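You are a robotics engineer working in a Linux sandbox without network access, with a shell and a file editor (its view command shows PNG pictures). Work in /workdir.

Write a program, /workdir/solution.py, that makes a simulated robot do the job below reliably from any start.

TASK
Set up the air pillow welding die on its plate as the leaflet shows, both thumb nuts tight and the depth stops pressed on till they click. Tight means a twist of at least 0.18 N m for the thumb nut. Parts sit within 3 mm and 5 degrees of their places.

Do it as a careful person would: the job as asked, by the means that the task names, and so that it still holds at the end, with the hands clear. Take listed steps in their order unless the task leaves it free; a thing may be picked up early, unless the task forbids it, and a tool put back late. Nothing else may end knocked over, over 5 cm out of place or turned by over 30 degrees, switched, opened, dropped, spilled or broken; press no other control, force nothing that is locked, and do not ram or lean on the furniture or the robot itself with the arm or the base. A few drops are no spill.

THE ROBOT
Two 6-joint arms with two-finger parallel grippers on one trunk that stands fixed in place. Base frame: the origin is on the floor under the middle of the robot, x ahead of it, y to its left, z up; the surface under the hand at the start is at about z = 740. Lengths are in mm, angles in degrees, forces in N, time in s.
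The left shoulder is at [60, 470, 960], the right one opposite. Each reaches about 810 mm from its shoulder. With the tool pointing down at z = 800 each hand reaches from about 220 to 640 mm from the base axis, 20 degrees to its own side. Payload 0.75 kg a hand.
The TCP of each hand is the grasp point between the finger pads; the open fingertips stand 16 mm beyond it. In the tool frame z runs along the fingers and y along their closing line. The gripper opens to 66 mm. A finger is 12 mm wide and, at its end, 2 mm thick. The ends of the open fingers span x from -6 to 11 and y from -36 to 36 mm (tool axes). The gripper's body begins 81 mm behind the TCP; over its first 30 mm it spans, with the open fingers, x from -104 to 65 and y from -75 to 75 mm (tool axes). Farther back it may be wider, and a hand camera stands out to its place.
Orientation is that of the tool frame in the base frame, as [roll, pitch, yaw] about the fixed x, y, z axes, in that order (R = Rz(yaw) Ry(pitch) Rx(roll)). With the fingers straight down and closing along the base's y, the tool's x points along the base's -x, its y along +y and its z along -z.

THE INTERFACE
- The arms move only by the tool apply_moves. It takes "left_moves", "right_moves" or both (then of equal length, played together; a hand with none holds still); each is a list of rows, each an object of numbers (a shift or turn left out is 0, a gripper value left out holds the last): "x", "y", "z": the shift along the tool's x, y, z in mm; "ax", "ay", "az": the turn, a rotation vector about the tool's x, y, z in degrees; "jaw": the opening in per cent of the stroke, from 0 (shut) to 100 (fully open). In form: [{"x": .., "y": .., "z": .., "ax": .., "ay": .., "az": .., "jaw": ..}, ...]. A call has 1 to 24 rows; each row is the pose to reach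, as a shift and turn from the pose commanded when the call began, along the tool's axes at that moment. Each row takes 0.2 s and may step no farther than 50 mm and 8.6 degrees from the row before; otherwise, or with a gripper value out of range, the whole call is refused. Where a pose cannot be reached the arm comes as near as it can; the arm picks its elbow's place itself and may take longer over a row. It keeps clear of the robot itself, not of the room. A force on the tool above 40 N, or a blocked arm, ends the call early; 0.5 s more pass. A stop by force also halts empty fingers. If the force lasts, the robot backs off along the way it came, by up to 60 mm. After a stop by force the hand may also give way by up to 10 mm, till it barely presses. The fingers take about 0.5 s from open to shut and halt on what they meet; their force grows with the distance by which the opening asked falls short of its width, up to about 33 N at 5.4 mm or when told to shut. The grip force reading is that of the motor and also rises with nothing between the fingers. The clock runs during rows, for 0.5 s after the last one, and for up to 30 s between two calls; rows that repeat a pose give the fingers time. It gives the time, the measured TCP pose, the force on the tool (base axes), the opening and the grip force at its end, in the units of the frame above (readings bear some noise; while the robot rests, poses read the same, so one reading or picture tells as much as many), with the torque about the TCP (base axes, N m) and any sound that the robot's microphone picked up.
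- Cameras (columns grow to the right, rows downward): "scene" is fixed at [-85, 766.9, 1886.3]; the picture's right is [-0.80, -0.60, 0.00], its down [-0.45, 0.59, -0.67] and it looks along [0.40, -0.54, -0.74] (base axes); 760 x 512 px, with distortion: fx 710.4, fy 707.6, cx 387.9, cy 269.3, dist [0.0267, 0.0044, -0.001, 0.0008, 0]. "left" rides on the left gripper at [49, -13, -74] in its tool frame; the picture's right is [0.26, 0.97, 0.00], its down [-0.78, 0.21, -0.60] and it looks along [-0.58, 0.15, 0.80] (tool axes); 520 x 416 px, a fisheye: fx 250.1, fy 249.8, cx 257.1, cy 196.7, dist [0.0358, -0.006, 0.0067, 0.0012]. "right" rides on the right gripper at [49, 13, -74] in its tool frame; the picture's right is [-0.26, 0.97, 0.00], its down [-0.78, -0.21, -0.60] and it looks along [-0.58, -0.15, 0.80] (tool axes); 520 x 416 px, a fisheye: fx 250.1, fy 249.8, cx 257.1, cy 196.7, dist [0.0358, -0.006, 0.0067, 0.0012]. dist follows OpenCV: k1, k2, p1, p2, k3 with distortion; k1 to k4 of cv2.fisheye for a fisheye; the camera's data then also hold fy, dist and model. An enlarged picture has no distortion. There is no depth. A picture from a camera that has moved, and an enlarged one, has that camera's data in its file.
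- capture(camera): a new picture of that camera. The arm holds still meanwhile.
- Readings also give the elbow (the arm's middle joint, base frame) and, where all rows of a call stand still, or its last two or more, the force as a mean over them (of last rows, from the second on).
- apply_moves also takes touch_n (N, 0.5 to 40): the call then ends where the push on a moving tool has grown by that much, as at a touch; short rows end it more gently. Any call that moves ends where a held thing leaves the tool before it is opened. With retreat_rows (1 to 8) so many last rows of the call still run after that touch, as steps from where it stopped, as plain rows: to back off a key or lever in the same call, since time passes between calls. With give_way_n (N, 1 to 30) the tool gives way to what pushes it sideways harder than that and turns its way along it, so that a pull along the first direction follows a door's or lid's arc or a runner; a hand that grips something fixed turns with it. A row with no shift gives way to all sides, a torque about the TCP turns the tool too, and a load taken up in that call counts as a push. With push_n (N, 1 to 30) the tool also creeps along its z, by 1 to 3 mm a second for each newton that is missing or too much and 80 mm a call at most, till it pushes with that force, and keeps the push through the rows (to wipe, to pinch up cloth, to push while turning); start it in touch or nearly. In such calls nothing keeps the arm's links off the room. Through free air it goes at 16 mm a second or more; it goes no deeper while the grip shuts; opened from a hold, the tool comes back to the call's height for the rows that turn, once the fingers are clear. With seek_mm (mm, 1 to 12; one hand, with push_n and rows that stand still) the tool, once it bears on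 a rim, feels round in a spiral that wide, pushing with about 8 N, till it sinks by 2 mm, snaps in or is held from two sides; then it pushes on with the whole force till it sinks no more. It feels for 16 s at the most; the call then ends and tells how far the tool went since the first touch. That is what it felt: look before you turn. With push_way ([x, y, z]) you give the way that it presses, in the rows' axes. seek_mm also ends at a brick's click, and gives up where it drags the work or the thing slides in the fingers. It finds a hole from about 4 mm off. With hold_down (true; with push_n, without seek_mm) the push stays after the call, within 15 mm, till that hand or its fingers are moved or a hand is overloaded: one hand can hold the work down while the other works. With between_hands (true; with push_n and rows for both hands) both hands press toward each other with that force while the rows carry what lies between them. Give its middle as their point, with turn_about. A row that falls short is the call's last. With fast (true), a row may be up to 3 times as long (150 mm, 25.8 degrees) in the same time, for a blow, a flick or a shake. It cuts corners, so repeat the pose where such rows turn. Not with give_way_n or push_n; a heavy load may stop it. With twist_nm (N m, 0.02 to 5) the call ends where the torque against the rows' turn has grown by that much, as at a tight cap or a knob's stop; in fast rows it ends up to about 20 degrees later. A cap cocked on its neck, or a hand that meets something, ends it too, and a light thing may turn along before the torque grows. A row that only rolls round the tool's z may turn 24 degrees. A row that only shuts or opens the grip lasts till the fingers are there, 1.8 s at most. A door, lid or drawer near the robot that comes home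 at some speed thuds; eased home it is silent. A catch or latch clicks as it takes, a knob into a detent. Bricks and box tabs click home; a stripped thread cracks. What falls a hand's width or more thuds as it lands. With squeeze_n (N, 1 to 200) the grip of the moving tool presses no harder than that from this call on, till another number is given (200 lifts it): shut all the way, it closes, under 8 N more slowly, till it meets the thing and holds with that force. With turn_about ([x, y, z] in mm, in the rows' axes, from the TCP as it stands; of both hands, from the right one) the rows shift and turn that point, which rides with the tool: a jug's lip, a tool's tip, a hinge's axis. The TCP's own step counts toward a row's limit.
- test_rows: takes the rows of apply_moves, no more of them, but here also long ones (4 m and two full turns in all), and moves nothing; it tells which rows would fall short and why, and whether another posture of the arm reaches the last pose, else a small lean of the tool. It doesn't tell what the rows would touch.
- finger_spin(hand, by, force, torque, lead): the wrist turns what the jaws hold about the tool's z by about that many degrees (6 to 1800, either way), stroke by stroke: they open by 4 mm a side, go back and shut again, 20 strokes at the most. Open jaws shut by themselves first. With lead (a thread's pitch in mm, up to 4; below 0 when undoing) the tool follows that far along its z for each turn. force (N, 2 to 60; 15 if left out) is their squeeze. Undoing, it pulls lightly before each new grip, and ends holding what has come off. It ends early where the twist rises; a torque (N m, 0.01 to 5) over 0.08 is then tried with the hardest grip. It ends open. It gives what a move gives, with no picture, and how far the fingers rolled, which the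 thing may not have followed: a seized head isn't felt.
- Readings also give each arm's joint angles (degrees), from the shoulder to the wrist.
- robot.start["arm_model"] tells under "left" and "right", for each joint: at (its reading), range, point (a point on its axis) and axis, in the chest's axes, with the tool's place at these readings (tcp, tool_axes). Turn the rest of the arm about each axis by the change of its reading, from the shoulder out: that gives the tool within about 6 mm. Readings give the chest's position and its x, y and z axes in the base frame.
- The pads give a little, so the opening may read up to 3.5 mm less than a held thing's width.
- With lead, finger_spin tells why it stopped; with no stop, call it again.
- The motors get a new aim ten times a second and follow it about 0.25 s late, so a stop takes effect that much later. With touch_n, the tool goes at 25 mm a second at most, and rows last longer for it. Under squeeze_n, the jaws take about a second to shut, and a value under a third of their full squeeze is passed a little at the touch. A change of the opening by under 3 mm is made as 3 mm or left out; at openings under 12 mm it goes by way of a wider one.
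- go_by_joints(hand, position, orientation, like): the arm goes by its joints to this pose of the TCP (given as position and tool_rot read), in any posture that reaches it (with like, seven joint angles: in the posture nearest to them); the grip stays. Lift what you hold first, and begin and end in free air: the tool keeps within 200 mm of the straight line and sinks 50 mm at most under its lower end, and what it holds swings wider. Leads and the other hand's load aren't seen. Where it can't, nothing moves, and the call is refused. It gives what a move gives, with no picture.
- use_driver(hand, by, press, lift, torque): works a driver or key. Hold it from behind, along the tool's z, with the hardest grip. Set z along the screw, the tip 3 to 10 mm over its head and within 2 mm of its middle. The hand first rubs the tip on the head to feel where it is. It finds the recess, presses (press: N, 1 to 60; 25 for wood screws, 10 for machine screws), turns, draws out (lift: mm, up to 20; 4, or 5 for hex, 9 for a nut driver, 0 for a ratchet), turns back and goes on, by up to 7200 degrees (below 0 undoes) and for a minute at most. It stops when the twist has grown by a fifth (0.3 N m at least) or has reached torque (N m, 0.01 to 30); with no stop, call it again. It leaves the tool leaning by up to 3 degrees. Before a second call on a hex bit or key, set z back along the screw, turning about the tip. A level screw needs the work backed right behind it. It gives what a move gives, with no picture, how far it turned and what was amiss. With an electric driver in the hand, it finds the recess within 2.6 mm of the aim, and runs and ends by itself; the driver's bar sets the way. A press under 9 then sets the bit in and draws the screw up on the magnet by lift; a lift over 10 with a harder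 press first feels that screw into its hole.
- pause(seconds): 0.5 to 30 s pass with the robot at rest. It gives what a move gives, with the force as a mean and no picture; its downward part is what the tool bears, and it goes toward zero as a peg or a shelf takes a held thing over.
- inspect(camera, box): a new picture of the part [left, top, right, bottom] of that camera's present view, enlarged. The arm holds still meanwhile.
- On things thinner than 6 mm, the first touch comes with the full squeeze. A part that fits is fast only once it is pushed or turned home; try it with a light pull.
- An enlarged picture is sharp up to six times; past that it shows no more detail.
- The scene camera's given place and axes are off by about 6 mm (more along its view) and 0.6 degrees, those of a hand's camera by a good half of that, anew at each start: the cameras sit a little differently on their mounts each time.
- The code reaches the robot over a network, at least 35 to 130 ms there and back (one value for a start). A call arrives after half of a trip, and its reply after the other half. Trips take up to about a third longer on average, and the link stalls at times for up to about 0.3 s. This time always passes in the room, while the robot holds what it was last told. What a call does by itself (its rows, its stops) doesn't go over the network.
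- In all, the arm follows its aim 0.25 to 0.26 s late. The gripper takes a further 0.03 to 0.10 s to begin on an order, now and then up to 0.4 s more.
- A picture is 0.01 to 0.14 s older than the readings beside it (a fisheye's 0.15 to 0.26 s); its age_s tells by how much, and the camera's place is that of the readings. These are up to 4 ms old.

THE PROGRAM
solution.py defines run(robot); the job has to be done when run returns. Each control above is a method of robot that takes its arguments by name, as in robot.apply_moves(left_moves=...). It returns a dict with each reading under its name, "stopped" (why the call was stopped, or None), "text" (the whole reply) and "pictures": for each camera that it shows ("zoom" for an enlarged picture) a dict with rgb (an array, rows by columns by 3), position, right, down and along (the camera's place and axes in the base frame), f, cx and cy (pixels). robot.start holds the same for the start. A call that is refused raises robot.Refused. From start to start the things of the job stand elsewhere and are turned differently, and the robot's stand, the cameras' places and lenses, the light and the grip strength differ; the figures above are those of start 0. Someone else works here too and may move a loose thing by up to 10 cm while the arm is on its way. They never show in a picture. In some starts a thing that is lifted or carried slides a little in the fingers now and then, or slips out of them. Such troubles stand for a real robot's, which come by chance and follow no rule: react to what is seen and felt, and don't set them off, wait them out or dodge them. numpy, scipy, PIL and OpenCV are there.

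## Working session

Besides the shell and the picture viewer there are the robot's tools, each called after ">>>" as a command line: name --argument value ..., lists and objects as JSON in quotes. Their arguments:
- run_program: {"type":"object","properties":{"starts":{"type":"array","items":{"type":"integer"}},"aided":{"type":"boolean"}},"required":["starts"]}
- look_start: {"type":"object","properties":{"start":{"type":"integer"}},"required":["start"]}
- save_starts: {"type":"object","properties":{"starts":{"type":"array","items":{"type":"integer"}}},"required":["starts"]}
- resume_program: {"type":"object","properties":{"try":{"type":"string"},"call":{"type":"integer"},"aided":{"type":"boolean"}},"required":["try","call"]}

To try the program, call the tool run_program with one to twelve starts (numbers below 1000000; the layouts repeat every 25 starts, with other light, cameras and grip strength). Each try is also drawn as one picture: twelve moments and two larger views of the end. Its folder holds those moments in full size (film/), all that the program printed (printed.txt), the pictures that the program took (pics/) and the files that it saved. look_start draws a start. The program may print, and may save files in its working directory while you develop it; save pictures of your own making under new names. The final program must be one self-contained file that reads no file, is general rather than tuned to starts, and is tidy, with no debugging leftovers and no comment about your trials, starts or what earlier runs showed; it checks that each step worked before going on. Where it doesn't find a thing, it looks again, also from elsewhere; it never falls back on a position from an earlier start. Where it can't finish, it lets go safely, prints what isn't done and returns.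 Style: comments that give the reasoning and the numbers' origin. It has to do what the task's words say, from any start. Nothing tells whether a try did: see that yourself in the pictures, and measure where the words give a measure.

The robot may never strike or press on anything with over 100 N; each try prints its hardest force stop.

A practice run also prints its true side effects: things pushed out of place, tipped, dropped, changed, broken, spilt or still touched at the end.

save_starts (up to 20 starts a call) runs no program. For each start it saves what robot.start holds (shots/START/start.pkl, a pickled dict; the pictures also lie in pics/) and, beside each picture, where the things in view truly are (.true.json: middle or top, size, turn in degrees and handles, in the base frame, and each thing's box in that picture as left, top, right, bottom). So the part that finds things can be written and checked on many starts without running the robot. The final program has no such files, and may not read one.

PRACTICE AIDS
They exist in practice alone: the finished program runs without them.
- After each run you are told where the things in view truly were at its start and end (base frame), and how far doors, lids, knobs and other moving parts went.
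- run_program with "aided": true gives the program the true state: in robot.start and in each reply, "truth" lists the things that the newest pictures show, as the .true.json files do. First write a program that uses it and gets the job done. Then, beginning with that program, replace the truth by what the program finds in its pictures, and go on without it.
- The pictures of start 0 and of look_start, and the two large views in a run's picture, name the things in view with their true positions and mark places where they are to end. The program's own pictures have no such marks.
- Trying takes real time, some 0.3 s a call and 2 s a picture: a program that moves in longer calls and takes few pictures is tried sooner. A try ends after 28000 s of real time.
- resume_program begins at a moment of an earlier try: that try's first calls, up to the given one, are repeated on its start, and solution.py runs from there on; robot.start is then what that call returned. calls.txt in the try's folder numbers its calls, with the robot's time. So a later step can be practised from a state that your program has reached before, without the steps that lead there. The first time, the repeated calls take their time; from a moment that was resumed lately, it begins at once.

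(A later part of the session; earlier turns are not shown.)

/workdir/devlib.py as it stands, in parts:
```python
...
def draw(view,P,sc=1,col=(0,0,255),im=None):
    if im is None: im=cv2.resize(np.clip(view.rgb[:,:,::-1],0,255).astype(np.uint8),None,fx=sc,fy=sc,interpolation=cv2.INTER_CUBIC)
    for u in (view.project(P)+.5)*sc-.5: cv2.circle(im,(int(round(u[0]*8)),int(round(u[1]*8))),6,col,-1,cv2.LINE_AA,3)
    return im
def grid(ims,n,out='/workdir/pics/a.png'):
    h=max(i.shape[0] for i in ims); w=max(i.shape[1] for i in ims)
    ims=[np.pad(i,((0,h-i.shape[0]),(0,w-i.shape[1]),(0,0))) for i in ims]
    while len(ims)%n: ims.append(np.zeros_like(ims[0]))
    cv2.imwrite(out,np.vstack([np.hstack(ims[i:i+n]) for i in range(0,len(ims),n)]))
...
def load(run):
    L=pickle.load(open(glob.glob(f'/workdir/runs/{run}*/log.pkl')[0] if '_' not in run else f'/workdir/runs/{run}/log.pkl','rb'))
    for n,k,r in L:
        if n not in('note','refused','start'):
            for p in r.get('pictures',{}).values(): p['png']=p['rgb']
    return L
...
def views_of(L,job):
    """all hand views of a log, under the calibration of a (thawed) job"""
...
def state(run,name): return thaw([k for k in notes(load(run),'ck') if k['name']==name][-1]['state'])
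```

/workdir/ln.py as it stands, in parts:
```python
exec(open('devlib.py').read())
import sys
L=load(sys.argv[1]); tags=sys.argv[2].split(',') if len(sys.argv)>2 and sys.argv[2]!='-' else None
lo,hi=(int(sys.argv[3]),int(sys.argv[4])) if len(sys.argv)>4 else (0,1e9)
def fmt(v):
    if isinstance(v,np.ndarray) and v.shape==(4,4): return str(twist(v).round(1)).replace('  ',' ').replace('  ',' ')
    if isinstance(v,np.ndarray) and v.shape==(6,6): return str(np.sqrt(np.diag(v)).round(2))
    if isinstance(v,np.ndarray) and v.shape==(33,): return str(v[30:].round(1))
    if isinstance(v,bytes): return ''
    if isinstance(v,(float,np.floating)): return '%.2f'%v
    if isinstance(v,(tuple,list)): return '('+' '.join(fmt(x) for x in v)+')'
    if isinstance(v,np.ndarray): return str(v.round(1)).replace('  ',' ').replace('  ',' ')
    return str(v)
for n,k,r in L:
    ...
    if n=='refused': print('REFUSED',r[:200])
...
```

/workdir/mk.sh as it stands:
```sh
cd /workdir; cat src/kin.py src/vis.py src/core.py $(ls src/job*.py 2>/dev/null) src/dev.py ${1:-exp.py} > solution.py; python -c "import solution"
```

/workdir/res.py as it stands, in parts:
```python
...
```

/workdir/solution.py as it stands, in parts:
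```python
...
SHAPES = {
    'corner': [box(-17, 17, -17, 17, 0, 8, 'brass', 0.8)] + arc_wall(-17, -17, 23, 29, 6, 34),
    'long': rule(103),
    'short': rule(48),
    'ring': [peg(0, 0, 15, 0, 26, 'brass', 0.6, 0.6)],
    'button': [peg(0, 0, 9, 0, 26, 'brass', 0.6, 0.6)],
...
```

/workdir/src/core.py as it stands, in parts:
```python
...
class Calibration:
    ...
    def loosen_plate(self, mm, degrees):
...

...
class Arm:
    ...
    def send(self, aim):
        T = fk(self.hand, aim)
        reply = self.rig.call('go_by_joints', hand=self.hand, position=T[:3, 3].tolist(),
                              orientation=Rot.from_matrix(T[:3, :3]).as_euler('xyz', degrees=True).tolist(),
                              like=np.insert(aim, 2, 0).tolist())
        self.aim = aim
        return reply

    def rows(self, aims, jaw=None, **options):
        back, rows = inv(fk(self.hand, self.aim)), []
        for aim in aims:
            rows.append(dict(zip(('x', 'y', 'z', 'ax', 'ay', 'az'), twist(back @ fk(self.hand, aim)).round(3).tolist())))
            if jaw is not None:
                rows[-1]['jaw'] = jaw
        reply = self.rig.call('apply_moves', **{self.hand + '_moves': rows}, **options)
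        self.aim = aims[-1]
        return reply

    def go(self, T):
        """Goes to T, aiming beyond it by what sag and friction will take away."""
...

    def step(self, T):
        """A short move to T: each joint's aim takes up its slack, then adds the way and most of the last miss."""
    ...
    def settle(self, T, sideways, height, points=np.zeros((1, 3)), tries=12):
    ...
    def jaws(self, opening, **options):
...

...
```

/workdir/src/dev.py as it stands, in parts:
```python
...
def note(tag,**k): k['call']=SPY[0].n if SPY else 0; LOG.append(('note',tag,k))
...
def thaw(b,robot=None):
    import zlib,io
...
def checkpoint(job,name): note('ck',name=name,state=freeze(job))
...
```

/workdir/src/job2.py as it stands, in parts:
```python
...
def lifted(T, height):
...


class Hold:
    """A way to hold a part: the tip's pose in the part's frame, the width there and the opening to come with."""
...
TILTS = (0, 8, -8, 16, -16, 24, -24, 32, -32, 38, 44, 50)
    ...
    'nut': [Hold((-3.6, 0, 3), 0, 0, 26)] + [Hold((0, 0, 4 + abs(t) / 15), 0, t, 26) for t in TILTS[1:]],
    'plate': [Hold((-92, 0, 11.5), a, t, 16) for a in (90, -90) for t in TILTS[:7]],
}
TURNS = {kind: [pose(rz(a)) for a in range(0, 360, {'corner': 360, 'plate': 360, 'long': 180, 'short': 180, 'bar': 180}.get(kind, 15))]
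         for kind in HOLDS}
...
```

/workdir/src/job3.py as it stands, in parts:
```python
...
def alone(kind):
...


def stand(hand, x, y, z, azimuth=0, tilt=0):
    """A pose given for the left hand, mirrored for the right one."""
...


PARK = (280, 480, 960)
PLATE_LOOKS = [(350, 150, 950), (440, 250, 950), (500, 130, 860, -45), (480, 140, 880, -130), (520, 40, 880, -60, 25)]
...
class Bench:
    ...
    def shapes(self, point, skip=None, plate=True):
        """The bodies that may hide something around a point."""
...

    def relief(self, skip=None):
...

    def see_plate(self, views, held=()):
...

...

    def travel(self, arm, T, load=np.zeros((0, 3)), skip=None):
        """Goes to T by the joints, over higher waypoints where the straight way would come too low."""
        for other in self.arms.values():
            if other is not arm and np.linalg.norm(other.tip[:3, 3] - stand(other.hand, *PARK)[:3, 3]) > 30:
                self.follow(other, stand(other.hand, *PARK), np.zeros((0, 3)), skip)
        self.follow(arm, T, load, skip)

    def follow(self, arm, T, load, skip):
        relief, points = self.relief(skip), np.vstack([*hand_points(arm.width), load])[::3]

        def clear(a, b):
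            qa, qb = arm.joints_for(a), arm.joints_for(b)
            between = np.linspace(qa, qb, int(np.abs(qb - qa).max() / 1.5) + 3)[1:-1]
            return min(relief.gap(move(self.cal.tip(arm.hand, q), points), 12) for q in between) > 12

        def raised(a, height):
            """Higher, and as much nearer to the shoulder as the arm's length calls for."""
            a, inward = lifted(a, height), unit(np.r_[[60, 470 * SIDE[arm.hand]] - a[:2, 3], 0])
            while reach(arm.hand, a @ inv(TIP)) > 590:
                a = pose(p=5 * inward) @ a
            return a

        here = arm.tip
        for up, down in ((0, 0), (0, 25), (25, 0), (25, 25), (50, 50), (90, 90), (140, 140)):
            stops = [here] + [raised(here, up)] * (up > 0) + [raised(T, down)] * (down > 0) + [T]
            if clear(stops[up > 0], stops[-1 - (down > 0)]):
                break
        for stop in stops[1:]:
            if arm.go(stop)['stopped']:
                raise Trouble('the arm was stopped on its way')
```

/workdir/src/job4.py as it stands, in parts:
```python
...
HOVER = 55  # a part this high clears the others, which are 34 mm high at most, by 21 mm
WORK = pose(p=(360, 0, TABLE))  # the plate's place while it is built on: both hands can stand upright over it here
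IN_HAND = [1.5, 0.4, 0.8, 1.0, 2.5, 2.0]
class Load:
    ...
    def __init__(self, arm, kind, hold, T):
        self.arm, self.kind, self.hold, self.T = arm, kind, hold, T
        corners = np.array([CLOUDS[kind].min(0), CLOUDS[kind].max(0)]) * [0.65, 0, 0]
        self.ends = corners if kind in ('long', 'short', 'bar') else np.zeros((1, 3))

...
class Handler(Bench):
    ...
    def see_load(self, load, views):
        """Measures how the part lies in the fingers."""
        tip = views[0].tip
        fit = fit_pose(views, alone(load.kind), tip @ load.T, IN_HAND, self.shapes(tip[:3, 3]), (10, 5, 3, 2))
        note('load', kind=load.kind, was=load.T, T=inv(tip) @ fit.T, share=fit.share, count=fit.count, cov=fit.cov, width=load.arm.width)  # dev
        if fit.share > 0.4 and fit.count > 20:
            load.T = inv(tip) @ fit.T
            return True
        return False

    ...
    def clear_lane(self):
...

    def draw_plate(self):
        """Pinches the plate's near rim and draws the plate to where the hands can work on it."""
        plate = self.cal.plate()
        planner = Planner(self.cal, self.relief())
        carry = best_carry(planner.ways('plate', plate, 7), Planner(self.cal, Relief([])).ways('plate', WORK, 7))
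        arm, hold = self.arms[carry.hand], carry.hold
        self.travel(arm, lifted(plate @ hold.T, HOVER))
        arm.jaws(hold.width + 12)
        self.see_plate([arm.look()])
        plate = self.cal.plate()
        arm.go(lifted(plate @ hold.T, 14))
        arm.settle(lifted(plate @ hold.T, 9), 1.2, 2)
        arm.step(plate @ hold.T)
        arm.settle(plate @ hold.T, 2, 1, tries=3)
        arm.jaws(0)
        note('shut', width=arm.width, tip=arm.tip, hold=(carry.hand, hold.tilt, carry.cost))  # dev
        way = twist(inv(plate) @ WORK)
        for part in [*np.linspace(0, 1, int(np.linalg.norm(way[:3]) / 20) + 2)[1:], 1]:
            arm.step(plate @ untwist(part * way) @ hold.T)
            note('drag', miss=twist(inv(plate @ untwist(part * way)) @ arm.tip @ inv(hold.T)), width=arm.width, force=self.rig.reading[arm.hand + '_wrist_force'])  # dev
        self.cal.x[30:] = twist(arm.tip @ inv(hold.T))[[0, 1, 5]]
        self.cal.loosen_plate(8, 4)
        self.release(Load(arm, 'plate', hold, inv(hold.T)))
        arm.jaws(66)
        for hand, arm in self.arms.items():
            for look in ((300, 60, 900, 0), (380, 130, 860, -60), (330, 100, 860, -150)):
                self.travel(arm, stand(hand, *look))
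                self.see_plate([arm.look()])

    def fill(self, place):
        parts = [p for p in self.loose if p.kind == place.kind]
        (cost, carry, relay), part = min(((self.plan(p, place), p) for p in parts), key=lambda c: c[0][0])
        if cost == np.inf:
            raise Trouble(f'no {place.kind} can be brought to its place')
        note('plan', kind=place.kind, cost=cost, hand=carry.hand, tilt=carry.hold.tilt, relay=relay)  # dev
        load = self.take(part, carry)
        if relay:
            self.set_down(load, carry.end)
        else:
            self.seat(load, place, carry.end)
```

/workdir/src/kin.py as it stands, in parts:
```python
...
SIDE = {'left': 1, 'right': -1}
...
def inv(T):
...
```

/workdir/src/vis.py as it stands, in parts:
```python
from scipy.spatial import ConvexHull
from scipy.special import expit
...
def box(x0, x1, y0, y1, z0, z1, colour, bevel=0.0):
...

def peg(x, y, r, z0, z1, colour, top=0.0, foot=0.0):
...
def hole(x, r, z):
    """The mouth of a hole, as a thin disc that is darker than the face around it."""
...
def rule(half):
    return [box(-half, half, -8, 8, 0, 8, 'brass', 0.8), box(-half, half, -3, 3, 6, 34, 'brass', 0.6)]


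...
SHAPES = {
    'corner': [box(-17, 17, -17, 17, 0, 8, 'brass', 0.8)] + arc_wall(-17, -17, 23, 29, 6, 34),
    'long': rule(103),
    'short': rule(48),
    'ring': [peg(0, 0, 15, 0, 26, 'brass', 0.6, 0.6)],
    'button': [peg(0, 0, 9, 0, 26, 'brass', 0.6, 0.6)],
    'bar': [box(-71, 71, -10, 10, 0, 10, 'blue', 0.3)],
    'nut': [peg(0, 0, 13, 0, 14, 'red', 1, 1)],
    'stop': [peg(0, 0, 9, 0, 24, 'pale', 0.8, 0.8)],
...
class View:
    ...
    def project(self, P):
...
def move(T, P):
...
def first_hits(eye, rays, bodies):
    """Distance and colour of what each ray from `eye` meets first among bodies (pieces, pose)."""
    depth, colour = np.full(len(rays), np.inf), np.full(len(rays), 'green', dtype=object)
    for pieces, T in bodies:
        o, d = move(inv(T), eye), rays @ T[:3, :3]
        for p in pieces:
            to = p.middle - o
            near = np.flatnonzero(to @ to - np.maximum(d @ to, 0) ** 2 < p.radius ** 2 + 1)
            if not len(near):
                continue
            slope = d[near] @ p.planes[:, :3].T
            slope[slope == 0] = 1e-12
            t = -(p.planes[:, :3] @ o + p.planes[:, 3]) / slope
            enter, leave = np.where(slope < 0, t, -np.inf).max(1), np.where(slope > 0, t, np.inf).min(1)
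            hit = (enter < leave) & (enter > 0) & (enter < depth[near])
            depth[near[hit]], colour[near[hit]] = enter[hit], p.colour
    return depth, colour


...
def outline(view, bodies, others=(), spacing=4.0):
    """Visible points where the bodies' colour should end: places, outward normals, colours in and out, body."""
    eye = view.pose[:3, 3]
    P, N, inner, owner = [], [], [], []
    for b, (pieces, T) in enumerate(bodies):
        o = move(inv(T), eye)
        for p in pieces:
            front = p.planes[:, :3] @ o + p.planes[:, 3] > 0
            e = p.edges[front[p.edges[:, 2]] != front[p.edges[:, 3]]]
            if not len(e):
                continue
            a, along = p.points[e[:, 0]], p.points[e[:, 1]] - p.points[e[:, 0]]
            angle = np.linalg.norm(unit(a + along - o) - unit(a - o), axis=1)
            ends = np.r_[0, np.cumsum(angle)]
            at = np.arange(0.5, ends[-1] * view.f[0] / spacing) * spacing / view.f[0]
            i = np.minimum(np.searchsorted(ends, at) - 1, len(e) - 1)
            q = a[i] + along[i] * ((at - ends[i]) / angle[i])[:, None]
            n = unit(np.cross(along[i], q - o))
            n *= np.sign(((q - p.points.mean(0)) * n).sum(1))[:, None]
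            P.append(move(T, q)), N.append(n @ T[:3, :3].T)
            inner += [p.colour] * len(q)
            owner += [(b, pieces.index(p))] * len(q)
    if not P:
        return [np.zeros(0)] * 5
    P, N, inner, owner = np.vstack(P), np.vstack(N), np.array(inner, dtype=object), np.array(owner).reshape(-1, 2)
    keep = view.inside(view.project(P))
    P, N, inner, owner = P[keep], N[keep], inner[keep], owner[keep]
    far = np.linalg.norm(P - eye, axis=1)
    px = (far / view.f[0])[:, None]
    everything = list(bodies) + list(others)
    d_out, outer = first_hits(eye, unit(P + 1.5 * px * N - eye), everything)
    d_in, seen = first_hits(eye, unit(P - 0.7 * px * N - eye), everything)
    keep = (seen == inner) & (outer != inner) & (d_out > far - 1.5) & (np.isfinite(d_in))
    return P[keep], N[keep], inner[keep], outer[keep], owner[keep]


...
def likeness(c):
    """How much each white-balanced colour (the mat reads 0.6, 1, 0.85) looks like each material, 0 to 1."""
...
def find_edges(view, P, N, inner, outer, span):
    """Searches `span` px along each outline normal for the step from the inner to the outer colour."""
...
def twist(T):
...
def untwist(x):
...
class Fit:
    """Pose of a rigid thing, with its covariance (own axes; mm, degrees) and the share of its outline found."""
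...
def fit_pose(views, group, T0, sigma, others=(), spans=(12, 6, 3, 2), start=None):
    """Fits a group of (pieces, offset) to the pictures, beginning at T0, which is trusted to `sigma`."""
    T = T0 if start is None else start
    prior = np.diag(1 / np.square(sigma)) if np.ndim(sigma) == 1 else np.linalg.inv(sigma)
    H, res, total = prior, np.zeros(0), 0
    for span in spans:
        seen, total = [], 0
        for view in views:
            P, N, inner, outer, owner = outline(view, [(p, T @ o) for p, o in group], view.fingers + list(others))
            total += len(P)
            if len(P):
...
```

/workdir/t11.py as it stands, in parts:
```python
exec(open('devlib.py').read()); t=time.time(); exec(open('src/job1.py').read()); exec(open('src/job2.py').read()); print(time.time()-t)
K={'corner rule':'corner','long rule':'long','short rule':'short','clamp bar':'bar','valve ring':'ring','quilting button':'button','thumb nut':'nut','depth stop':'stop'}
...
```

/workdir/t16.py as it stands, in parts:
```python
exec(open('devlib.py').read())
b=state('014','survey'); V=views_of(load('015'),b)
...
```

```bash
cd /workdir; python - <<'E'
s=open('src/vis.py').read()
s=s.replace("return [box(-half, half, -8, 8, 0, 8, 'brass', 0.8), box(-half, half, -3, 3, 6, 34, 'brass', 0.6)]","return [box(-half, half, -7.85, 7.85, 0, 8, 'brass', 1.1), box(-half, half, -2.85, 2.85, 6, 34, 'brass', 0.7)]")
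s=s.replace("[box(-17, 17, -17, 17, 0, 8, 'brass', 0.8)]","[box(-17, 17, -17, 17, 0, 8, 'brass', 1.1)]")
s=s.replace("rule(103)","rule(102.8)").replace("rule(48)","rule(47.8)")
s=s.replace("[peg(0, 0, 15, 0, 26, 'brass', 0.6, 0.6)]","[peg(0, 0, 15, 0, 26, 'brass', 0.7, 1.2), hole(0, 11, 26)]")
s=s.replace("[peg(0, 0, 9, 0, 26, 'brass', 0.6, 0.6)]","[peg(0, 0, 9, 0, 26, 'brass', 0.7, 1.2), hole(0, 4.3, 26)]")
s=s.replace("[box(-71, 71, -10, 10, 0, 10, 'blue', 0.3)]","[box(-71, 71, -10, 10, 0, 10, 'blue', 0.3), hole(0, 4.9, 10), hole(45, 3.7, 10), hole(-45, 3.7, 10)]")
s=s.replace("[peg(0, 0, 13, 0, 14, 'red', 1, 1)]","[peg(0, 0, 12.8, 0, 14, 'red', 1.4, 1.4), hole(0, 4.2, 14)]")
a=s.index("    T = T0 if start is None else start"); 
s=s[:a]+'''    T, swell = T0 if start is None else start, 0.0
    # A seventh unknown lets all edges lie a little wide or narrow, as gloss makes them: 0.2 mm is likely.
    prior = block_diag(np.diag(1 / np.square(sigma)) if np.ndim(sigma) == 1 else np.linalg.inv(sigma), 1 / 0.2 ** 2)
    for span in spans:
        seen, total = [], 0
        for view in views:
            P, N, inner, outer = outline(view, [(p, T @ o) for p, o in group], view.fingers + list(others))
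            total += len(P)
            if len(P):
                uv, n, ok = find_edges(view, P, N, inner, outer, span * view.zoom ** 0.7)
                seen.append((view, move(inv(T), P[ok]), uv[ok], n[ok]))
        if sum(len(s[1]) for s in seen) < 6:
            return Fit(T, np.linalg.inv(prior)[:6, :6], 0.0, 0)
        for scale in (span / 2, span / 3, span / 4, span / 5):
            J, res, w = [], [], []
            for view, Q, uv, n in seen:
                at = view.project(move(T, Q))
                g = np.stack([((view.project(move(T, Q + 0.05 * e)) - at) * n).sum(1) / 0.05 for e in np.eye(3)], 1)
                J.append(np.c_[g, np.radians(np.cross(Q, g)), np.linalg.norm(g, axis=1)])
                res.append(((at - uv) * n).sum(1) + swell * J[-1][:, 6])
                w.append(1 / (1 + (res[-1] / (scale * view.zoom ** 0.7)) ** 2) ** 2)
            J, res, w = np.vstack(J), np.concatenate(res), np.concatenate(w)
            # Neighbouring points share their errors, so each counts as if it were good to 1 px only.
            H = J.T @ (w[:, None] * J) + prior
            change = -np.linalg.solve(H, J.T @ (w * res) + prior @ np.r_[twist(inv(T0) @ T), swell])
            T, swell = T @ untwist(change[:6]), swell + change[6]
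    good = sum(int((np.abs(r) < 1.2 * view.zoom ** 0.4).sum())
               for (view, *_), r in zip(seen, np.split(res, np.cumsum([len(s[1]) for s in seen]))))
    fit = Fit(T, np.linalg.inv(H)[:6, :6], good / total, good)
    fit.seen, fit.res, fit.w, fit.swell = seen, res, w, swell  # dev
    return fit
'''
s=s.replace("from scipy.spatial import ConvexHull","from scipy.linalg import block_diag\nfrom scipy.spatial import ConvexHull")
s=s.replace("colours in and out, body.","colours in and out.").replace("P, N, inner, owner = [], [], [], []","P, N, inner = [], [], []").replace("for b, (pieces, T) in enumerate(bodies):","for pieces, T in bodies:")
s=s.replace("            owner += [(b, pieces.index(p))] * len(q)\n","").replace("return [np.zeros(0)] * 5","return [np.zeros(0)] * 4")
s=s.replace("P, N, inner, owner = np.vstack(P), np.vstack(N), np.array(inner, dtype=object), np.array(owner).reshape(-1, 2)","P, N, inner = np.vstack(P), np.vstack(N), np.array(inner, dtype=object)")
s=s.replace("P, N, inner, owner = P[keep], N[keep], inner[keep], owner[keep]","P, N, inner = P[keep], N[keep], inner[keep]").replace(", outer[keep], owner[keep]",", outer[keep]")
open('src/vis.py','w').write(s)

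s=open('src/core.py').read()
s=s.replace("""        self.aim = aim
        return reply

    def rows""","""        return self.sent(aim, reply)

    def sent(self, aim, reply):
        self.aim = aim
        if reply['stopped']:
            self.aim = self.goal = self.q
        return reply

    def rows""")
s=s.replace("""        self.aim = aims[-1]
        return reply""","""        return self.sent(aims[-1], reply)""")
open('src/core.py','w').write(s)

s=open('src/job2.py').read()
s=s.replace("""    'plate': [Hold((-92, 0, 11.5), a, t, 16) for a in (90, -90) for t in TILTS[:7]],\n""","").replace("'corner': 360, 'plate': 360, ","'corner': 360, ")
open('src/job2.py','w').write(s)

s=open('src/job4.py').read()
a=s.index("    def draw_plate(self):"); b=s.index("    def fill(self")
s=s[:a]+'''    def slide_plate(self, contacts, target):
        """Slides the plate with both hands, whose goals run 9 mm ahead of the one that lags.

        The arms give way by some 30 mm before the plate moves; small steps keep their height meanwhile.
        """
        start = self.cal.plate()
        way = twist(inv(start) @ target)
        length, done = np.linalg.norm(way[:3]), 0.0
        for _ in range(int(length / 4) + 15):
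            for hand, arm in self.arms.items():
                arm.step(start @ untwist(way * min(done + 9, length + 4) / length) @ contacts[hand])
            poses = [inv(start) @ arm.tip @ inv(contacts[hand]) for hand, arm in self.arms.items()]
            done = min(move(T, contacts[hand][:3, 3]) @ way[:3] - contacts[hand][:3, 3] @ way[:3] for T, hand in zip(poses, SIDE)) / length
            note('drag', done=done, l=(inv(start) @ self.arms['left'].tip)[:3, 3], r=(inv(start) @ self.arms['right'].tip)[:3, 3], w=[a.width for a in self.arms.values()], f=[self.rig.reading[h + '_wrist_force'][0] for h in SIDE])  # dev
            if done > length - 3:
                break
        for arm in self.arms.values():
            arm.go(arm.tip)
        self.cal.x[30:] = twist(start @ untwist(way * done / length))[[0, 1, 5]]
        self.cal.loosen_plate(10, 4)

    def reach_plate(self, contacts, opening):
        plate = self.cal.plate()
        for hand, arm in self.arms.items():
            self.follow(arm, lifted(plate @ contacts[hand], HOVER))
            arm.jaws(opening)
            self.see_plate([arm.look()])
            tip = self.cal.plate() @ contacts[hand]
            arm.go(lifted(tip, 14))
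            arm.settle(lifted(tip, 10), 1.2, 2)
            arm.step(tip)
            arm.settle(tip, 2, 1, tries=3)

    def leave_plate(self):
        for hand, arm in self.arms.items():
            arm.go(lifted(arm.tip, HOVER))
            arm.jaws(66)
            self.see_plate([arm.look()])

    def draw_plate(self):
        """Pinches the plate's near rim and draws the plate to where the hands can work on it."""
        contacts = {hand: stand(hand, -92, 115, 10.5, 90) for hand in SIDE}
        self.reach_plate(contacts, 28)
        for arm in self.arms.values():
            arm.jaws(0)
        self.slide_plate(contacts, WORK)
        for arm in self.arms.values():
            arm.jaws(28)
        self.leave_plate()
        for hand, arm in self.arms.items():
            for look in ((380, 130, 860, -60), (330, 100, 860, -150), (280, 60, 880, 0)):
                self.travel(arm, stand(hand, *look))
                self.see_plate([arm.look()])

'''+s[b:]
s=s.replace("self.arm, self.kind, self.hold, self.T = arm, kind, hold, T","self.arm, self.kind, self.hold, self.T, self.taken = arm, kind, hold, T, T")
s=s.replace("fit = fit_pose(views, alone(load.kind), tip @ load.T, IN_HAND, self.shapes(tip[:3, 3]), (10, 5, 3, 2))","fit = fit_pose(views, alone(load.kind), tip @ load.taken, IN_HAND, self.shapes(tip[:3, 3]), (10, 5, 3, 2), tip @ load.T)")
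s=s.replace("was=load.T, T=inv(tip) @ fit.T, share=fit.share, count=fit.count, cov=fit.cov,","d=twist(inv(tip @ load.taken) @ fit.T), share=fit.share, count=fit.count, cov=fit.cov,")
open('src/job4.py','w').write(s)
s=open('src/job3.py').read()
s=s.replace("self.follow(other, stand(other.hand, *PARK), np.zeros((0, 3)), skip)","self.follow(other, stand(other.hand, *PARK))").replace("self.follow(arm, T, load, skip)","self.follow(arm, T, load)")
s=s.replace("def travel(self, arm, T, load=np.zeros((0, 3)), skip=None):","def travel(self, arm, T, load=NOTHING):").replace("def follow(self, arm, T, load, skip):","def follow(self, arm, T, load=NOTHING):").replace("relief, points = self.relief(skip),","relief, points = self.relief(),")
s=s.replace("PARK = (280","NOTHING = np.zeros((0, 3))\nPARK = (280")
open('src/job3.py','w').write(s)
E
cat > exp.py <<'E'

def exp(robot):
    b=thaw(STATE,robot)
    b.clear_lane(); b.draw_plate(); checkpoint(b,'drawn'); print(b.cal.x[30:])
    for i,pl in enumerate(b.places[:5]):
        while pl.seat is None: b.fill(pl)
        checkpoint(b,f'p{i}')
E
python res.py 014 survey
```

```text
014_start1 58 31138
```

>>> resume_program --try "014_start1" --call 58

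```text
start 1: the program ran to its end; ended at 536 s after 465 calls; force stops 0; side effects: pd corner3 is still touched; picture: runs/016_start1/film.png
truly, at the start (base frame, mm): die plate middle [555.0, 0.0, 759.0], turned -90.0 degrees; corner rule middle [383.0, 369.0, 757.0], turned -58.0 degrees; corner rule middle [537.0, 356.0, 757.0], turned 14.0 degrees; corner rule middle [446.0, -384.0, 757.0], turned -87.0 degrees; corner rule middle [543.0, -428.0, 757.0], turned 66.0 degrees; long rule middle [571.0, 236.0, 757.0], turned -3.0 degrees; short rule middle [424.0, -213.0, 757.0], turned 1.0 degrees; clamp bar middle [450.0, -274.0, 745.0], turned -69.0 degrees; long rule middle [503.0, 298.0, 757.0], turned -1.0 degrees; short rule middle [612.0, -227.0, 757.0], turned 6.0 degrees; clamp bar middle [525.0, -335.0, 745.0], turned -90.0 degrees; valve ring middle [557.0, 446.0, 753.0], turned -114.0 degrees; quilting button middle [474.0, 426.0, 753.0], turned -88.0 degrees; quilting button middle [695.0, 145.0, 753.0], turned -86.0 degrees; quilting button middle [618.0, -289.0, 753.0], turned -123.0 degrees; thumb nut middle [682.0, 340.0, 747.0], turned -123.0 degrees
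truly, at the end (base frame, mm): die plate middle [361.0, -3.0, 759.0], turned -90.0 degrees; corner rule middle [427.0, 118.0, 767.0], turned 0.0 degrees; corner rule middle [294.0, 117.0, 767.0], turned 90.0 degrees; corner rule middle [446.0, -384.0, 757.0], turned -87.0 degrees; corner rule middle [298.0, -121.0, 775.0], turned -180.0 degrees; long rule middle [571.0, 236.0, 757.0], turned -3.0 degrees; short rule middle [424.0, -213.0, 757.0], turned 1.0 degrees; clamp bar middle [450.0, -274.0, 745.0], turned -69.0 degrees; long rule middle [503.0, 298.0, 757.0], turned -1.0 degrees; short rule middle [612.0, -227.0, 757.0], turned 6.0 degrees; clamp bar middle [525.0, -335.0, 745.0], turned -90.0 degrees; valve ring middle [557.0, 446.0, 753.0], turned -114.0 degrees; quilting button middle [474.0, 426.0, 753.0], turned -88.0 degrees; quilting button middle [695.0, 145.0, 753.0], turned -86.0 degrees; quilting button middle [618.0, -289.0, 753.0], turned -123.0 degrees; thumb nut middle [682.0, 340.0, 747.0], turned -123.0 degrees
[359.9377649    0.48814442   0.68894308]
Traceback (most recent call last):
  File "solution.py", line 1227, in run
    try: exp(Spy(robot,RESUME_CALL))
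         ~~~^^^^^^^^^^^^^^^^^^^^^^^^
  File "solution.py", line 1239, in exp
    while pl.seat is None: b.fill(pl)
                           ~~~~~~^^^^
  File "solution.py", line 1191, in fill
    self.seat(load, place, carry.end)
    ~~~~~~~~~^^^^^^^^^^^^^^^^^^^^^^^^
  File "solution.py", line 1060, in seat
    raise Trouble(f'a {place.kind} does not go in')
<run_path>.Trouble: a corner does not go in
```

```bash
cd /workdir; python ln.py 016 | cut -c1-190
```

```text
61 plate share=0.99 count=122 x=[554.6   4.9   0.5]
69 plate share=0.93 count=78 x=[554.4   4.8   0.5]
84 drag done=1.56 l=[-93.7 115.7 8.7] r=[ -93.5 -116.1 10.9] w=(16.60 16.60) f=(15.40 15.40)
88 drag done=7.33 l=[-100.3 116.7 8.9] r=[ -99.3 -115.3 11.2] w=(16.60 16.60) f=(11.30 9.10)
92 drag done=10.86 l=[-104.2 116.8 9. ] r=[-102.9 -115.7 11.4] w=(16.60 16.60) f=(13.00 16.30)
96 drag done=15.89 l=[-109.6 116.8 9.3] r=[-107.9 -115.3 11.5] w=(16.60 16.60) f=(15.30 13.70)
100 drag done=20.74 l=[-114.5 115.8 9.6] r=[-112.7 -116.7 11.6] w=(16.60 16.60) f=(12.40 13.70)
104 drag done=23.67 l=[-117.9 115.4 9.8] r=[-115.6 -117.2 11.9] w=(16.60 16.60) f=(13.60 14.10)
108 drag done=28.40 l=[-123.5 115.7 10. ] r=[-120.4 -116.8 11.9] w=(16.60 16.60) f=(12.60 10.60)
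112 drag done=30.77 l=[-125.7 115.7 10.2] r=[-122.7 -117. 12. ] w=(16.60 16.60) f=(14.40 14.50)
116 drag done=34.25 l=[-129.4 115.4 10.6] r=[-126.2 -117. 12.1] w=(16.60 16.60) f=(14.20 15.60)
120 drag done=37.61 l=[-131.8 115.6 10.6] r=[-129.6 -116.9 12.1] w=(16.60 16.60) f=(14.10 15.10)
124 drag done=42.68 l=[-136.9 115.1 10.9] r=[-134.6 -117.4 12.2] w=(16.60 16.60) f=(13.80 14.90)
128 drag done=46.64 l=[-140.4 115. 10.9] r=[-138.6 -117.6 12.2] w=(16.60 16.60) f=(14.50 14.30)
132 drag done=50.32 l=[-144.2 115.4 11.2] r=[-142.3 -117.1 12.2] w=(16.60 16.60) f=(13.80 15.20)
136 drag done=55.02 l=[-148.6 115.9 11.5] r=[-147. -116.5 12.2] w=(16.60 16.60) f=(14.40 14.20)
140 drag done=57.86 l=[-151.6 115.6 11.5] r=[-149.8 -116.4 12.1] w=(16.60 16.60) f=(15.90 14.90)
144 drag done=63.48 l=[-157.5 115.3 11.7] r=[-155.5 -116.8 12.2] w=(16.60 16.60) f=(14.60 10.70)
148 drag done=67.73 l=[-161.7 114.9 11.9] r=[-159.7 -116.9 12.6] w=(16.60 16.60) f=(14.10 14.20)
152 drag done=72.45 l=[-166.7 114.5 12. ] r=[-164.4 -116.9 12.5] w=(16.60 16.60) f=(10.30 14.90)
156 drag done=76.87 l=[-169.4 114.7 12.3] r=[-168.9 -116.7 12.4] w=(16.60 16.60) f=(13.70 16.50)
160 drag done=81.84 l=[-173.8 114.7 12.2] r=[-174.9 -116.4 12.5] w=(16.60 16.60) f=(13.60 15.50)
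164 drag done=86.60 l=[-178.6 114.5 12.2] r=[-179.1 -116.5 12.7] w=(16.60 16.60) f=(15.10 14.90)
168 drag done=92.62 l=[-184.9 114.3 12.2] r=[-184.6 -116.2 12.7] w=(16.60 16.60) f=(13.60 14.50)
172 drag done=97.78 l=[-191.7 113.7 12.4] r=[-189.8 -116.7 12.6] w=(16.60 16.60) f=(14.10 11.40)
176 drag done=104.43 l=[-196.8 113.7 12.2] r=[-196.4 -116.5 12.6] w=(16.60 16.60) f=(13.10 14.10)
180 drag done=110.26 l=[-202.5 113.6 12.4] r=[-202.3 -116.3 12.6] w=(16.60 16.60) f=(14.10 14.00)
184 drag done=115.82 l=[-208.7 112.9 12.6] r=[-207.8 -116.7 12.5] w=(16.60 16.60) f=(12.70 15.00)
188 drag done=122.08 l=[-216.1 112.8 12.4] r=[-214.1 -116.6 12.6] w=(16.60 16.60) f=(11.60 13.10)
192 drag done=127.70 l=[-220.7 112.7 12.5] r=[-219.7 -116. 12.6] w=(16.60 16.60) f=(13.60 14.20)
196 drag done=133.89 l=[-226.3 112.9 12.4] r=[-225.9 -116.2 12.7] w=(16.60 16.60) f=(14.40 12.70)
200 drag done=140.24 l=[-232.7 112.1 12.5] r=[-232.2 -116.2 12.5] w=(16.60 16.60) f=(13.10 12.90)
204 drag done=146.37 l=[-239.4 111.5 12.3] r=[-238.4 -116.5 12.7] w=(16.60 16.60) f=(13.30 12.80)
208 drag done=152.39 l=[-246. 110.9 12.6] r=[-244.4 -117. 12.6] w=(16.60 16.60) f=(14.30 11.00)
212 drag done=157.28 l=[-250.9 110.9 12.7] r=[-249.3 -116.7 12.7] w=(16.60 16.60) f=(13.70 13.20)
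216 drag done=162.92 l=[-256. 110.6 12.8] r=[-254.9 -116.7 12.9] w=(16.60 16.60) f=(14.60 14.40)
220 drag done=169.61 l=[-262.1 110.8 12.8] r=[-261.6 -116.6 12.8] w=(16.60 16.60) f=(13.70 13.70)
224 drag done=176.16 l=[-268.3 111. 13. ] r=[-268.2 -116. 12.7] w=(16.60 16.60) f=(12.50 12.70)
228 drag done=182.00 l=[-275.1 110.4 12.9] r=[-274. -116.6 12.6] w=(16.60 16.60) f=(13.00 11.50)
232 drag done=188.69 l=[-281.2 110.1 13.1] r=[-280.7 -116.6 12.7] w=(16.60 16.60) f=(12.30 12.70)
236 drag done=193.90 l=[-287. 109.7 13. ] r=[-285.9 -116.9 12.9] w=(16.60 16.60) f=(13.60 11.90)
243 plate share=1.00 count=118 x=[360.2   0.7   0.6]
246 plate share=1.00 count=89 x=[359.8   1.1   0.6]
249 plate share=0.95 count=193 x=[359.6   0.6   0.6]
251 plate share=0.97 count=201 x=[359.6   0.7   0.6]
253 plate share=1.00 count=217 x=[359.6   0.6   0.6]
256 plate share=0.98 count=172 x=[359.5   0.9   0.7]
258 plate share=0.97 count=190 x=[359.8   0.8   0.7]
260 plate share=1.00 count=204 x=[359.9   0.5   0.7]
260 ck name=drawn state=
260 plan kind=corner cost=0.00 hand=left tilt=0 relay=False
264 spot kind=corner T0=[378.3 372.3 739.9 0. -0. -57.9] T=[377.9 372.5 739.7 -0. 0. -56.3] share=0.85 count=52
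270 grasp miss=(1.05 -1.04) T=[377.9 372.5 739.7 -0. 0. -56.3] tip=[ 379.5 373.1 760.6 -138.5 -114.8 -0.1]
271 shut width=6.40 held=[ -0.9 -2. 21. 68. 166.5 0. ] tip=[ 378.9 371.8 760.3 -138.9 -114.2 -0. ]
275 load kind=corner d=[ 0.4 0.4 -1.1 -1.8 0.3 -0.7] share=0.81 count=248 cov=[0.15 0.07 0.41 0.27 0.27 0.08] width=6.40
278 plate share=0.97 count=126 x=[359.9   0.2   0.7]
282 plate share=0.91 count=160 x=[359.9   0.1   0.7]
282 load kind=corner d=[ 2.2 0.2 -1.3 -1.5 -3.1 -0.4] share=0.71 count=216 cov=[0.18 0.1  0.55 0.28 0.24 0.09] width=6.40
302 lined miss=(0.64 0.57)
304 lower h=4.75 off=1.22 high=1.31 force=(2.00 -1.20 2.90)
306 lower h=-0.50 off=1.05 high=1.88 force=(-5.90 5.80 5.60)
313 plate share=0.90 count=211 x=[359.9   0.1   0.6]
313 seat kind=corner error=[ 0.4 0.2 1.1 0.1 -0.5 0.1] share=0.63 count=175
313 ck name=p0 state=
313 plan kind=corner cost=0.00 hand=left tilt=0 relay=False
316 spot kind=corner T0=[532.7 360.8 739.8 0. -0. 15.4] T=[532.8 360. 739.5 -0. -0. 16.3] share=0.87 count=52
322 grasp miss=(0.41 -0.78) T=[532.8 360. 739.5 -0. -0. 16.3] tip=[533.3 361.9 760.7 44.6 174.4 -0.1]
323 shut width=6.20 held=[ -0.4 -2. 21.2 68.9 166.3 -0.1] tip=[ 531.5 363.2 758.7 -44.6 -173.8 -0.1]
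327 load kind=corner d=[ 2.2 -1.3 0.6 -0.5 0.5 -4.1] share=0.93 count=288 cov=[0.08 0.04 0.19 0.08 0.16 0.07] width=6.20
330 plate share=0.99 count=110 x=[359.9   0.2   0.6]
334 plate share=0.73 count=95 x=[359.8   0.1   0.7]
334 load kind=corner d=[ 4.2 -1.7 0.1 -1.1 -3.2 -4.1] share=0.79 count=243 cov=[0.1  0.06 0.28 0.11 0.18 0.08] width=6.20
346 lined miss=(0.52 -0.17)
348 lower h=4.75 off=1.04 high=1.58 force=(-4.70 7.50 5.10)
350 lower h=-0.50 off=1.19 high=6.66 force=(-8.00 12.60 17.40)
352 lower h=-0.50 off=1.79 high=2.91 force=(-3.40 5.20 20.40)
356 plate share=0.70 count=92 x=[359.5   0.1   0.7]
356 load kind=corner d=[ 4.3 -2.1 2.9 -1. -2.4 -4.5] share=0.83 count=264 cov=[0.08 0.04 0.2  0.08 0.17 0.07] width=6.20
376 lined miss=(0.14 0.11)
378 lower h=4.75 off=0.80 high=0.92 force=(0.40 -0.20 6.60)
380 lower h=-0.50 off=1.14 high=5.85 force=(-0.20 3.30 17.30)
382 lower h=-0.50 off=0.83 high=4.66 force=(-3.90 7.90 21.20)
386 plate share=0.72 count=92 x=[359.5  -0.2   0.7]
386 load kind=corner d=[ 4.5 -2. 3.6 -0.6 -2. -4.8] share=0.82 count=267 cov=[0.08 0.04 0.21 0.08 0.18 0.07] width=6.20
390 lined miss=(0.29 -0.22)
392 lower h=4.75 off=0.69 high=2.01 force=(-3.00 3.70 7.20)
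394 lower h=-0.50 off=1.10 high=6.44 force=(-3.90 2.70 19.30)
396 lower h=-0.50 off=1.86 high=3.51 force=(-3.50 5.10 21.70)
400 plate share=0.69 count=88 x=[359.5  -0.2   0.7]
400 load kind=corner d=[ 1.3 -1.2 6.4 0.9 4.4 -5.2] share=0.89 count=300 cov=[0.09 0.04 0.17 0.06 0.18 0.06] width=6.20
408 lined miss=(0.38 0.22)
410 lower h=4.75 off=0.40 high=-0.65 force=(1.00 0.60 2.30)
412 lower h=-0.50 off=0.16 high=0.49 force=(1.00 0.60 6.70)
419 plate share=0.86 count=213 x=[359.5   0.1   0.7]
419 seat kind=corner error=[ 1.9 -0.3 -1.8 0.2 -1.5 -0.3] share=0.73 count=198
419 ck name=p1 state=
419 plan kind=corner cost=0.09 hand=right tilt=0 relay=False
423 spot kind=corner T0=[ 544.8 -424.8 739.8 0. -0. 71. ] T=[ 544.2 -423.9 739.6 -0.  0. 66.2] share=0.97 count=60
433 grasp miss=(1.09 0.86) T=[ 544.2 -423.9 739.6 -0.  0. 66.2] tip=[ 544.3 -421.3 762.5 -33.4 176.7 0.2]
434 shut width=6.20 held=[ 1.1 -2. 22.9 -68.6 -166.2 -0.1] tip=[ 544.5 -421.3 762.8 -33.4 176.7 0.2]
438 load kind=corner d=[ 0.8 0.5 -0.5 -0. 0. 2.3] share=0.91 count=284 cov=[0.05 0.11 0.28 0.13 0.1  0.06] width=6.20
441 plate share=0.92 count=125 x=[359.7  -0.    0.7]
445 plate share=0.95 count=144 x=[359.7   0.    0.7]
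445 load kind=corner d=[ 0.6 -0.3 0.8 -0.7 0.7 2.2] share=0.74 count=213 cov=[0.07 0.14 0.36 0.23 0.16 0.08] width=6.20
459 lined miss=(0.60 0.03)
461 lower h=4.75 off=0.58 high=4.89 force=(-1.40 -0.60 13.80)
463 lower h=4.75 off=0.57 high=4.59 force=(-7.30 -9.10 18.30)
467 plate share=0.93 count=142 x=[359.7  -0.    0.6]
467 load kind=corner d=[ 0.4 -0.3 1.3 -0.8 1.1 2.3] share=0.74 count=212 cov=[0.06 0.12 0.33 0.23 0.15 0.07] width=6.20
477 lined miss=(0.22 -0.27)
479 lower h=4.75 off=0.41 high=0.20 force=(-0.70 1.70 2.40)
481 lower h=-0.50 off=0.44 high=2.95 force=(-4.20 -4.00 9.50)
483 lower h=-0.50 off=0.51 high=2.85 force=(-5.80 -5.80 12.70)
487 plate share=0.93 count=142 x=[359.7   0.3   0.6]
487 load kind=corner d=[ 0.4 -0.2 -0.3 3.3 3.7 1.5] share=0.67 count=185 cov=[0.1  0.18 0.38 0.26 0.17 0.09] width=6.20
505 lined miss=(0.63 -0.89)
507 lower h=4.75 off=2.17 high=3.62 force=(0.10 1.10 10.50)
509 lower h=4.75 off=2.18 high=3.52 force=(-3.10 -2.00 12.70)
513 plate share=0.94 count=147 x=[359.8   0.1   0.6]
513 load kind=corner d=[ 0.3 -0.3 1.1 -0.7 1.4 2.4] share=0.72 count=209 cov=[0.07 0.14 0.35 0.22 0.17 0.08] width=6.20
519 lined miss=(0.18 0.49)
521 lower h=4.75 off=3.80 high=5.11 force=(-1.90 0.00 11.20)
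523 lower h=4.75 off=3.86 high=5.11 force=(-1.10 -2.60 15.30)
```

```bash
cd /workdir; cat > t17.py <<'E'
exec(open('devlib.py').read())
b=state(sys.argv[1],sys.argv[2]); L=load(sys.argv[1]); V=views_of(L,b); ims=[]
want=list(map(int,sys.argv[3].split(',')))
for v in V:
    if v.n in want:
        P=outline(v,[(SHAPES['plate'],b.cal.plate())],v.fingers,spacing=8)[0]
        im=draw(v,P,1,(255,255,0)) if len(P) else draw(v,np.zeros((1,3)))
        cv2.putText(im,str(v.n),(5,20),0,.6,(0,255,255),2); ims.append(im)
grid(ims,3)
E
python t17.py 016 p1 281,282,313,419,444,445
```

```text
(no output)
```

View /workdir/pics/a.png

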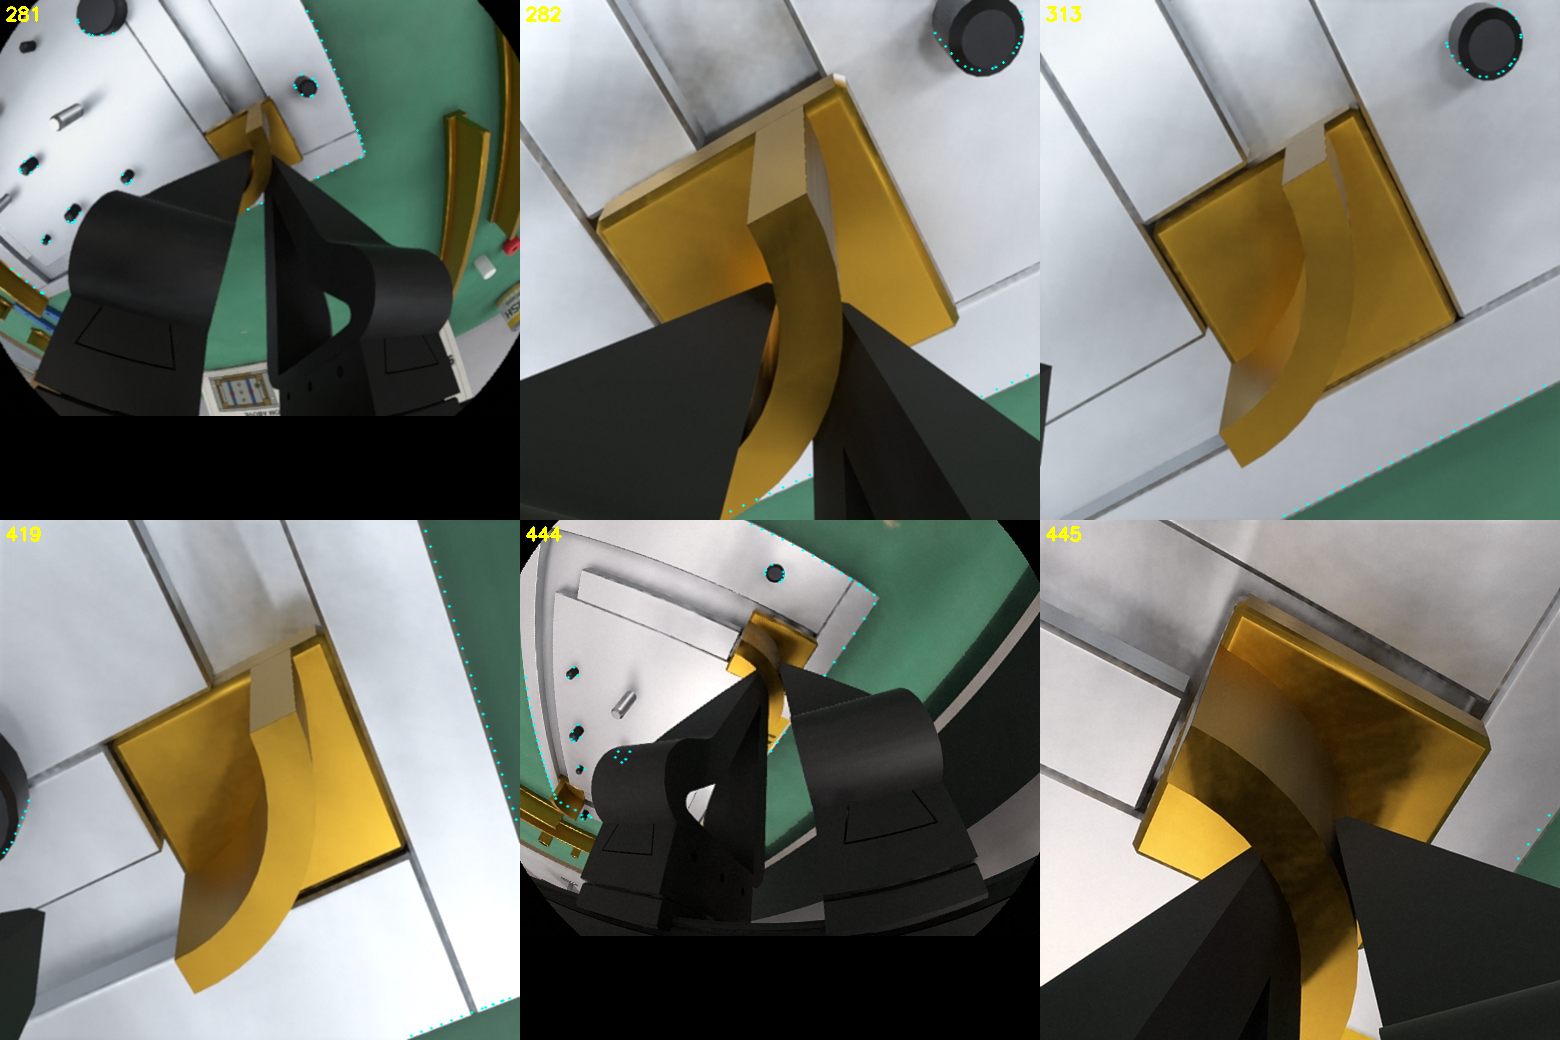

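```bash
cd /workdir; cat > t18.py <<'E'
exec(open('devlib.py').read())
b=state('016','p1'); V={v.n:v for v in views_of(load('016'),b)}
V.update({v.n+1000:v for v in views_of(load('015'),b)})
for n,name,u,w in [(282,'wall end',255,170),(282,'foot side',150,175),(282,'wall out',300,200),(282,'plate',420,180),(282,'floor',220,60),(313,'wall end',265,150),(419,'wall in',195,370),(419,'wall end',272,170),(419,'foot side',260,140),(445,'wall in',200,170),(445,'side',260,115),(445,'plate',450,100),(445,'plate2',60,330),(445,'dark top',230,290),(1164,'stop top',260,280),(1164,'stop side',260,195),(1125,'btn side',265,200),(1187,'ring side',265,160),(1187,'ring side2',160,220),(1187,'mat shadow',265,100),(1063,'corner end',140,190)]:
    v=V[n]; c=v.rgb[w-1:w+2,u-1:u+2].mean((0,1))*v.gain; r,g,bb=c+.02; l=likeness(c[None]); print(n,name,c,'rg %.2f bg %.2f'%(np.log(r/g),np.log(bb/g)),{k:round(float(x[0]),2) for k,x in l.items() if x[0]>.1})
E
python t18.py
```

```text
282 wall end [1.28 1.1  0.75] rg 0.15 bg -0.37 {'brass': 0.38, 'pale': 0.61}
282 foot side [1.47 1.3  1.01] rg 0.12 bg -0.26 {'pale': 0.91}
282 wall out [0.94 0.86 0.75] rg 0.08 bg -0.13 {'pale': 0.98}
282 plate [1.73 1.75 1.84] rg -0.01 bg 0.05 {'pale': 0.99}
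282 floor [1.38 1.39 1.44] rg -0.01 bg 0.04 {'pale': 0.99}
313 wall end [1.08 1.   0.9 ] rg 0.08 bg -0.10 {'pale': 0.99}
419 wall in [0.71 0.55 0.27] rg 0.24 bg -0.68 {'brass': 0.99}
419 wall end [1.07 0.96 0.68] rg 0.10 bg -0.34 {'brass': 0.26, 'pale': 0.74}
419 foot side [1.09 0.98 0.72] rg 0.10 bg -0.31 {'brass': 0.18, 'pale': 0.81}
445 wall in [0.88 0.65 0.3 ] rg 0.29 bg -0.74 {'brass': 0.99}
445 side [0.67 0.54 0.25] rg 0.20 bg -0.74 {'brass': 1.0}
445 plate [1.3  1.35 1.47] rg -0.04 bg 0.08 {'pale': 0.99}
445 plate2 [1.97 2.05 2.18] rg -0.04 bg 0.06 {'pale': 0.99}
445 dark top [0.32 0.23 0.04] rg 0.31 bg -1.37 {'brass': 1.0}
1164 stop top [1.37 1.41 1.46] rg -0.03 bg 0.04 {'pale': 0.99}
1164 stop side [0.81 0.91 0.89] rg -0.11 bg -0.02 {'pale': 0.95}
1125 btn side [0.3  0.42 0.2 ] rg -0.31 bg -0.71 {'brass': 0.81, 'green': 0.14}
1187 ring side [0.39 0.52 0.27] rg -0.28 bg -0.64 {'brass': 0.87}
1187 ring side2 [0.34 0.51 0.34] rg -0.40 bg -0.38 {'brass': 0.21, 'green': 0.74}
1187 mat shadow [0.45 0.74 0.63] rg -0.47 bg -0.15 {'green': 0.98}
1063 corner end [0.33 0.46 0.24] rg -0.33 bg -0.62 {'brass': 0.74, 'green': 0.2}
```

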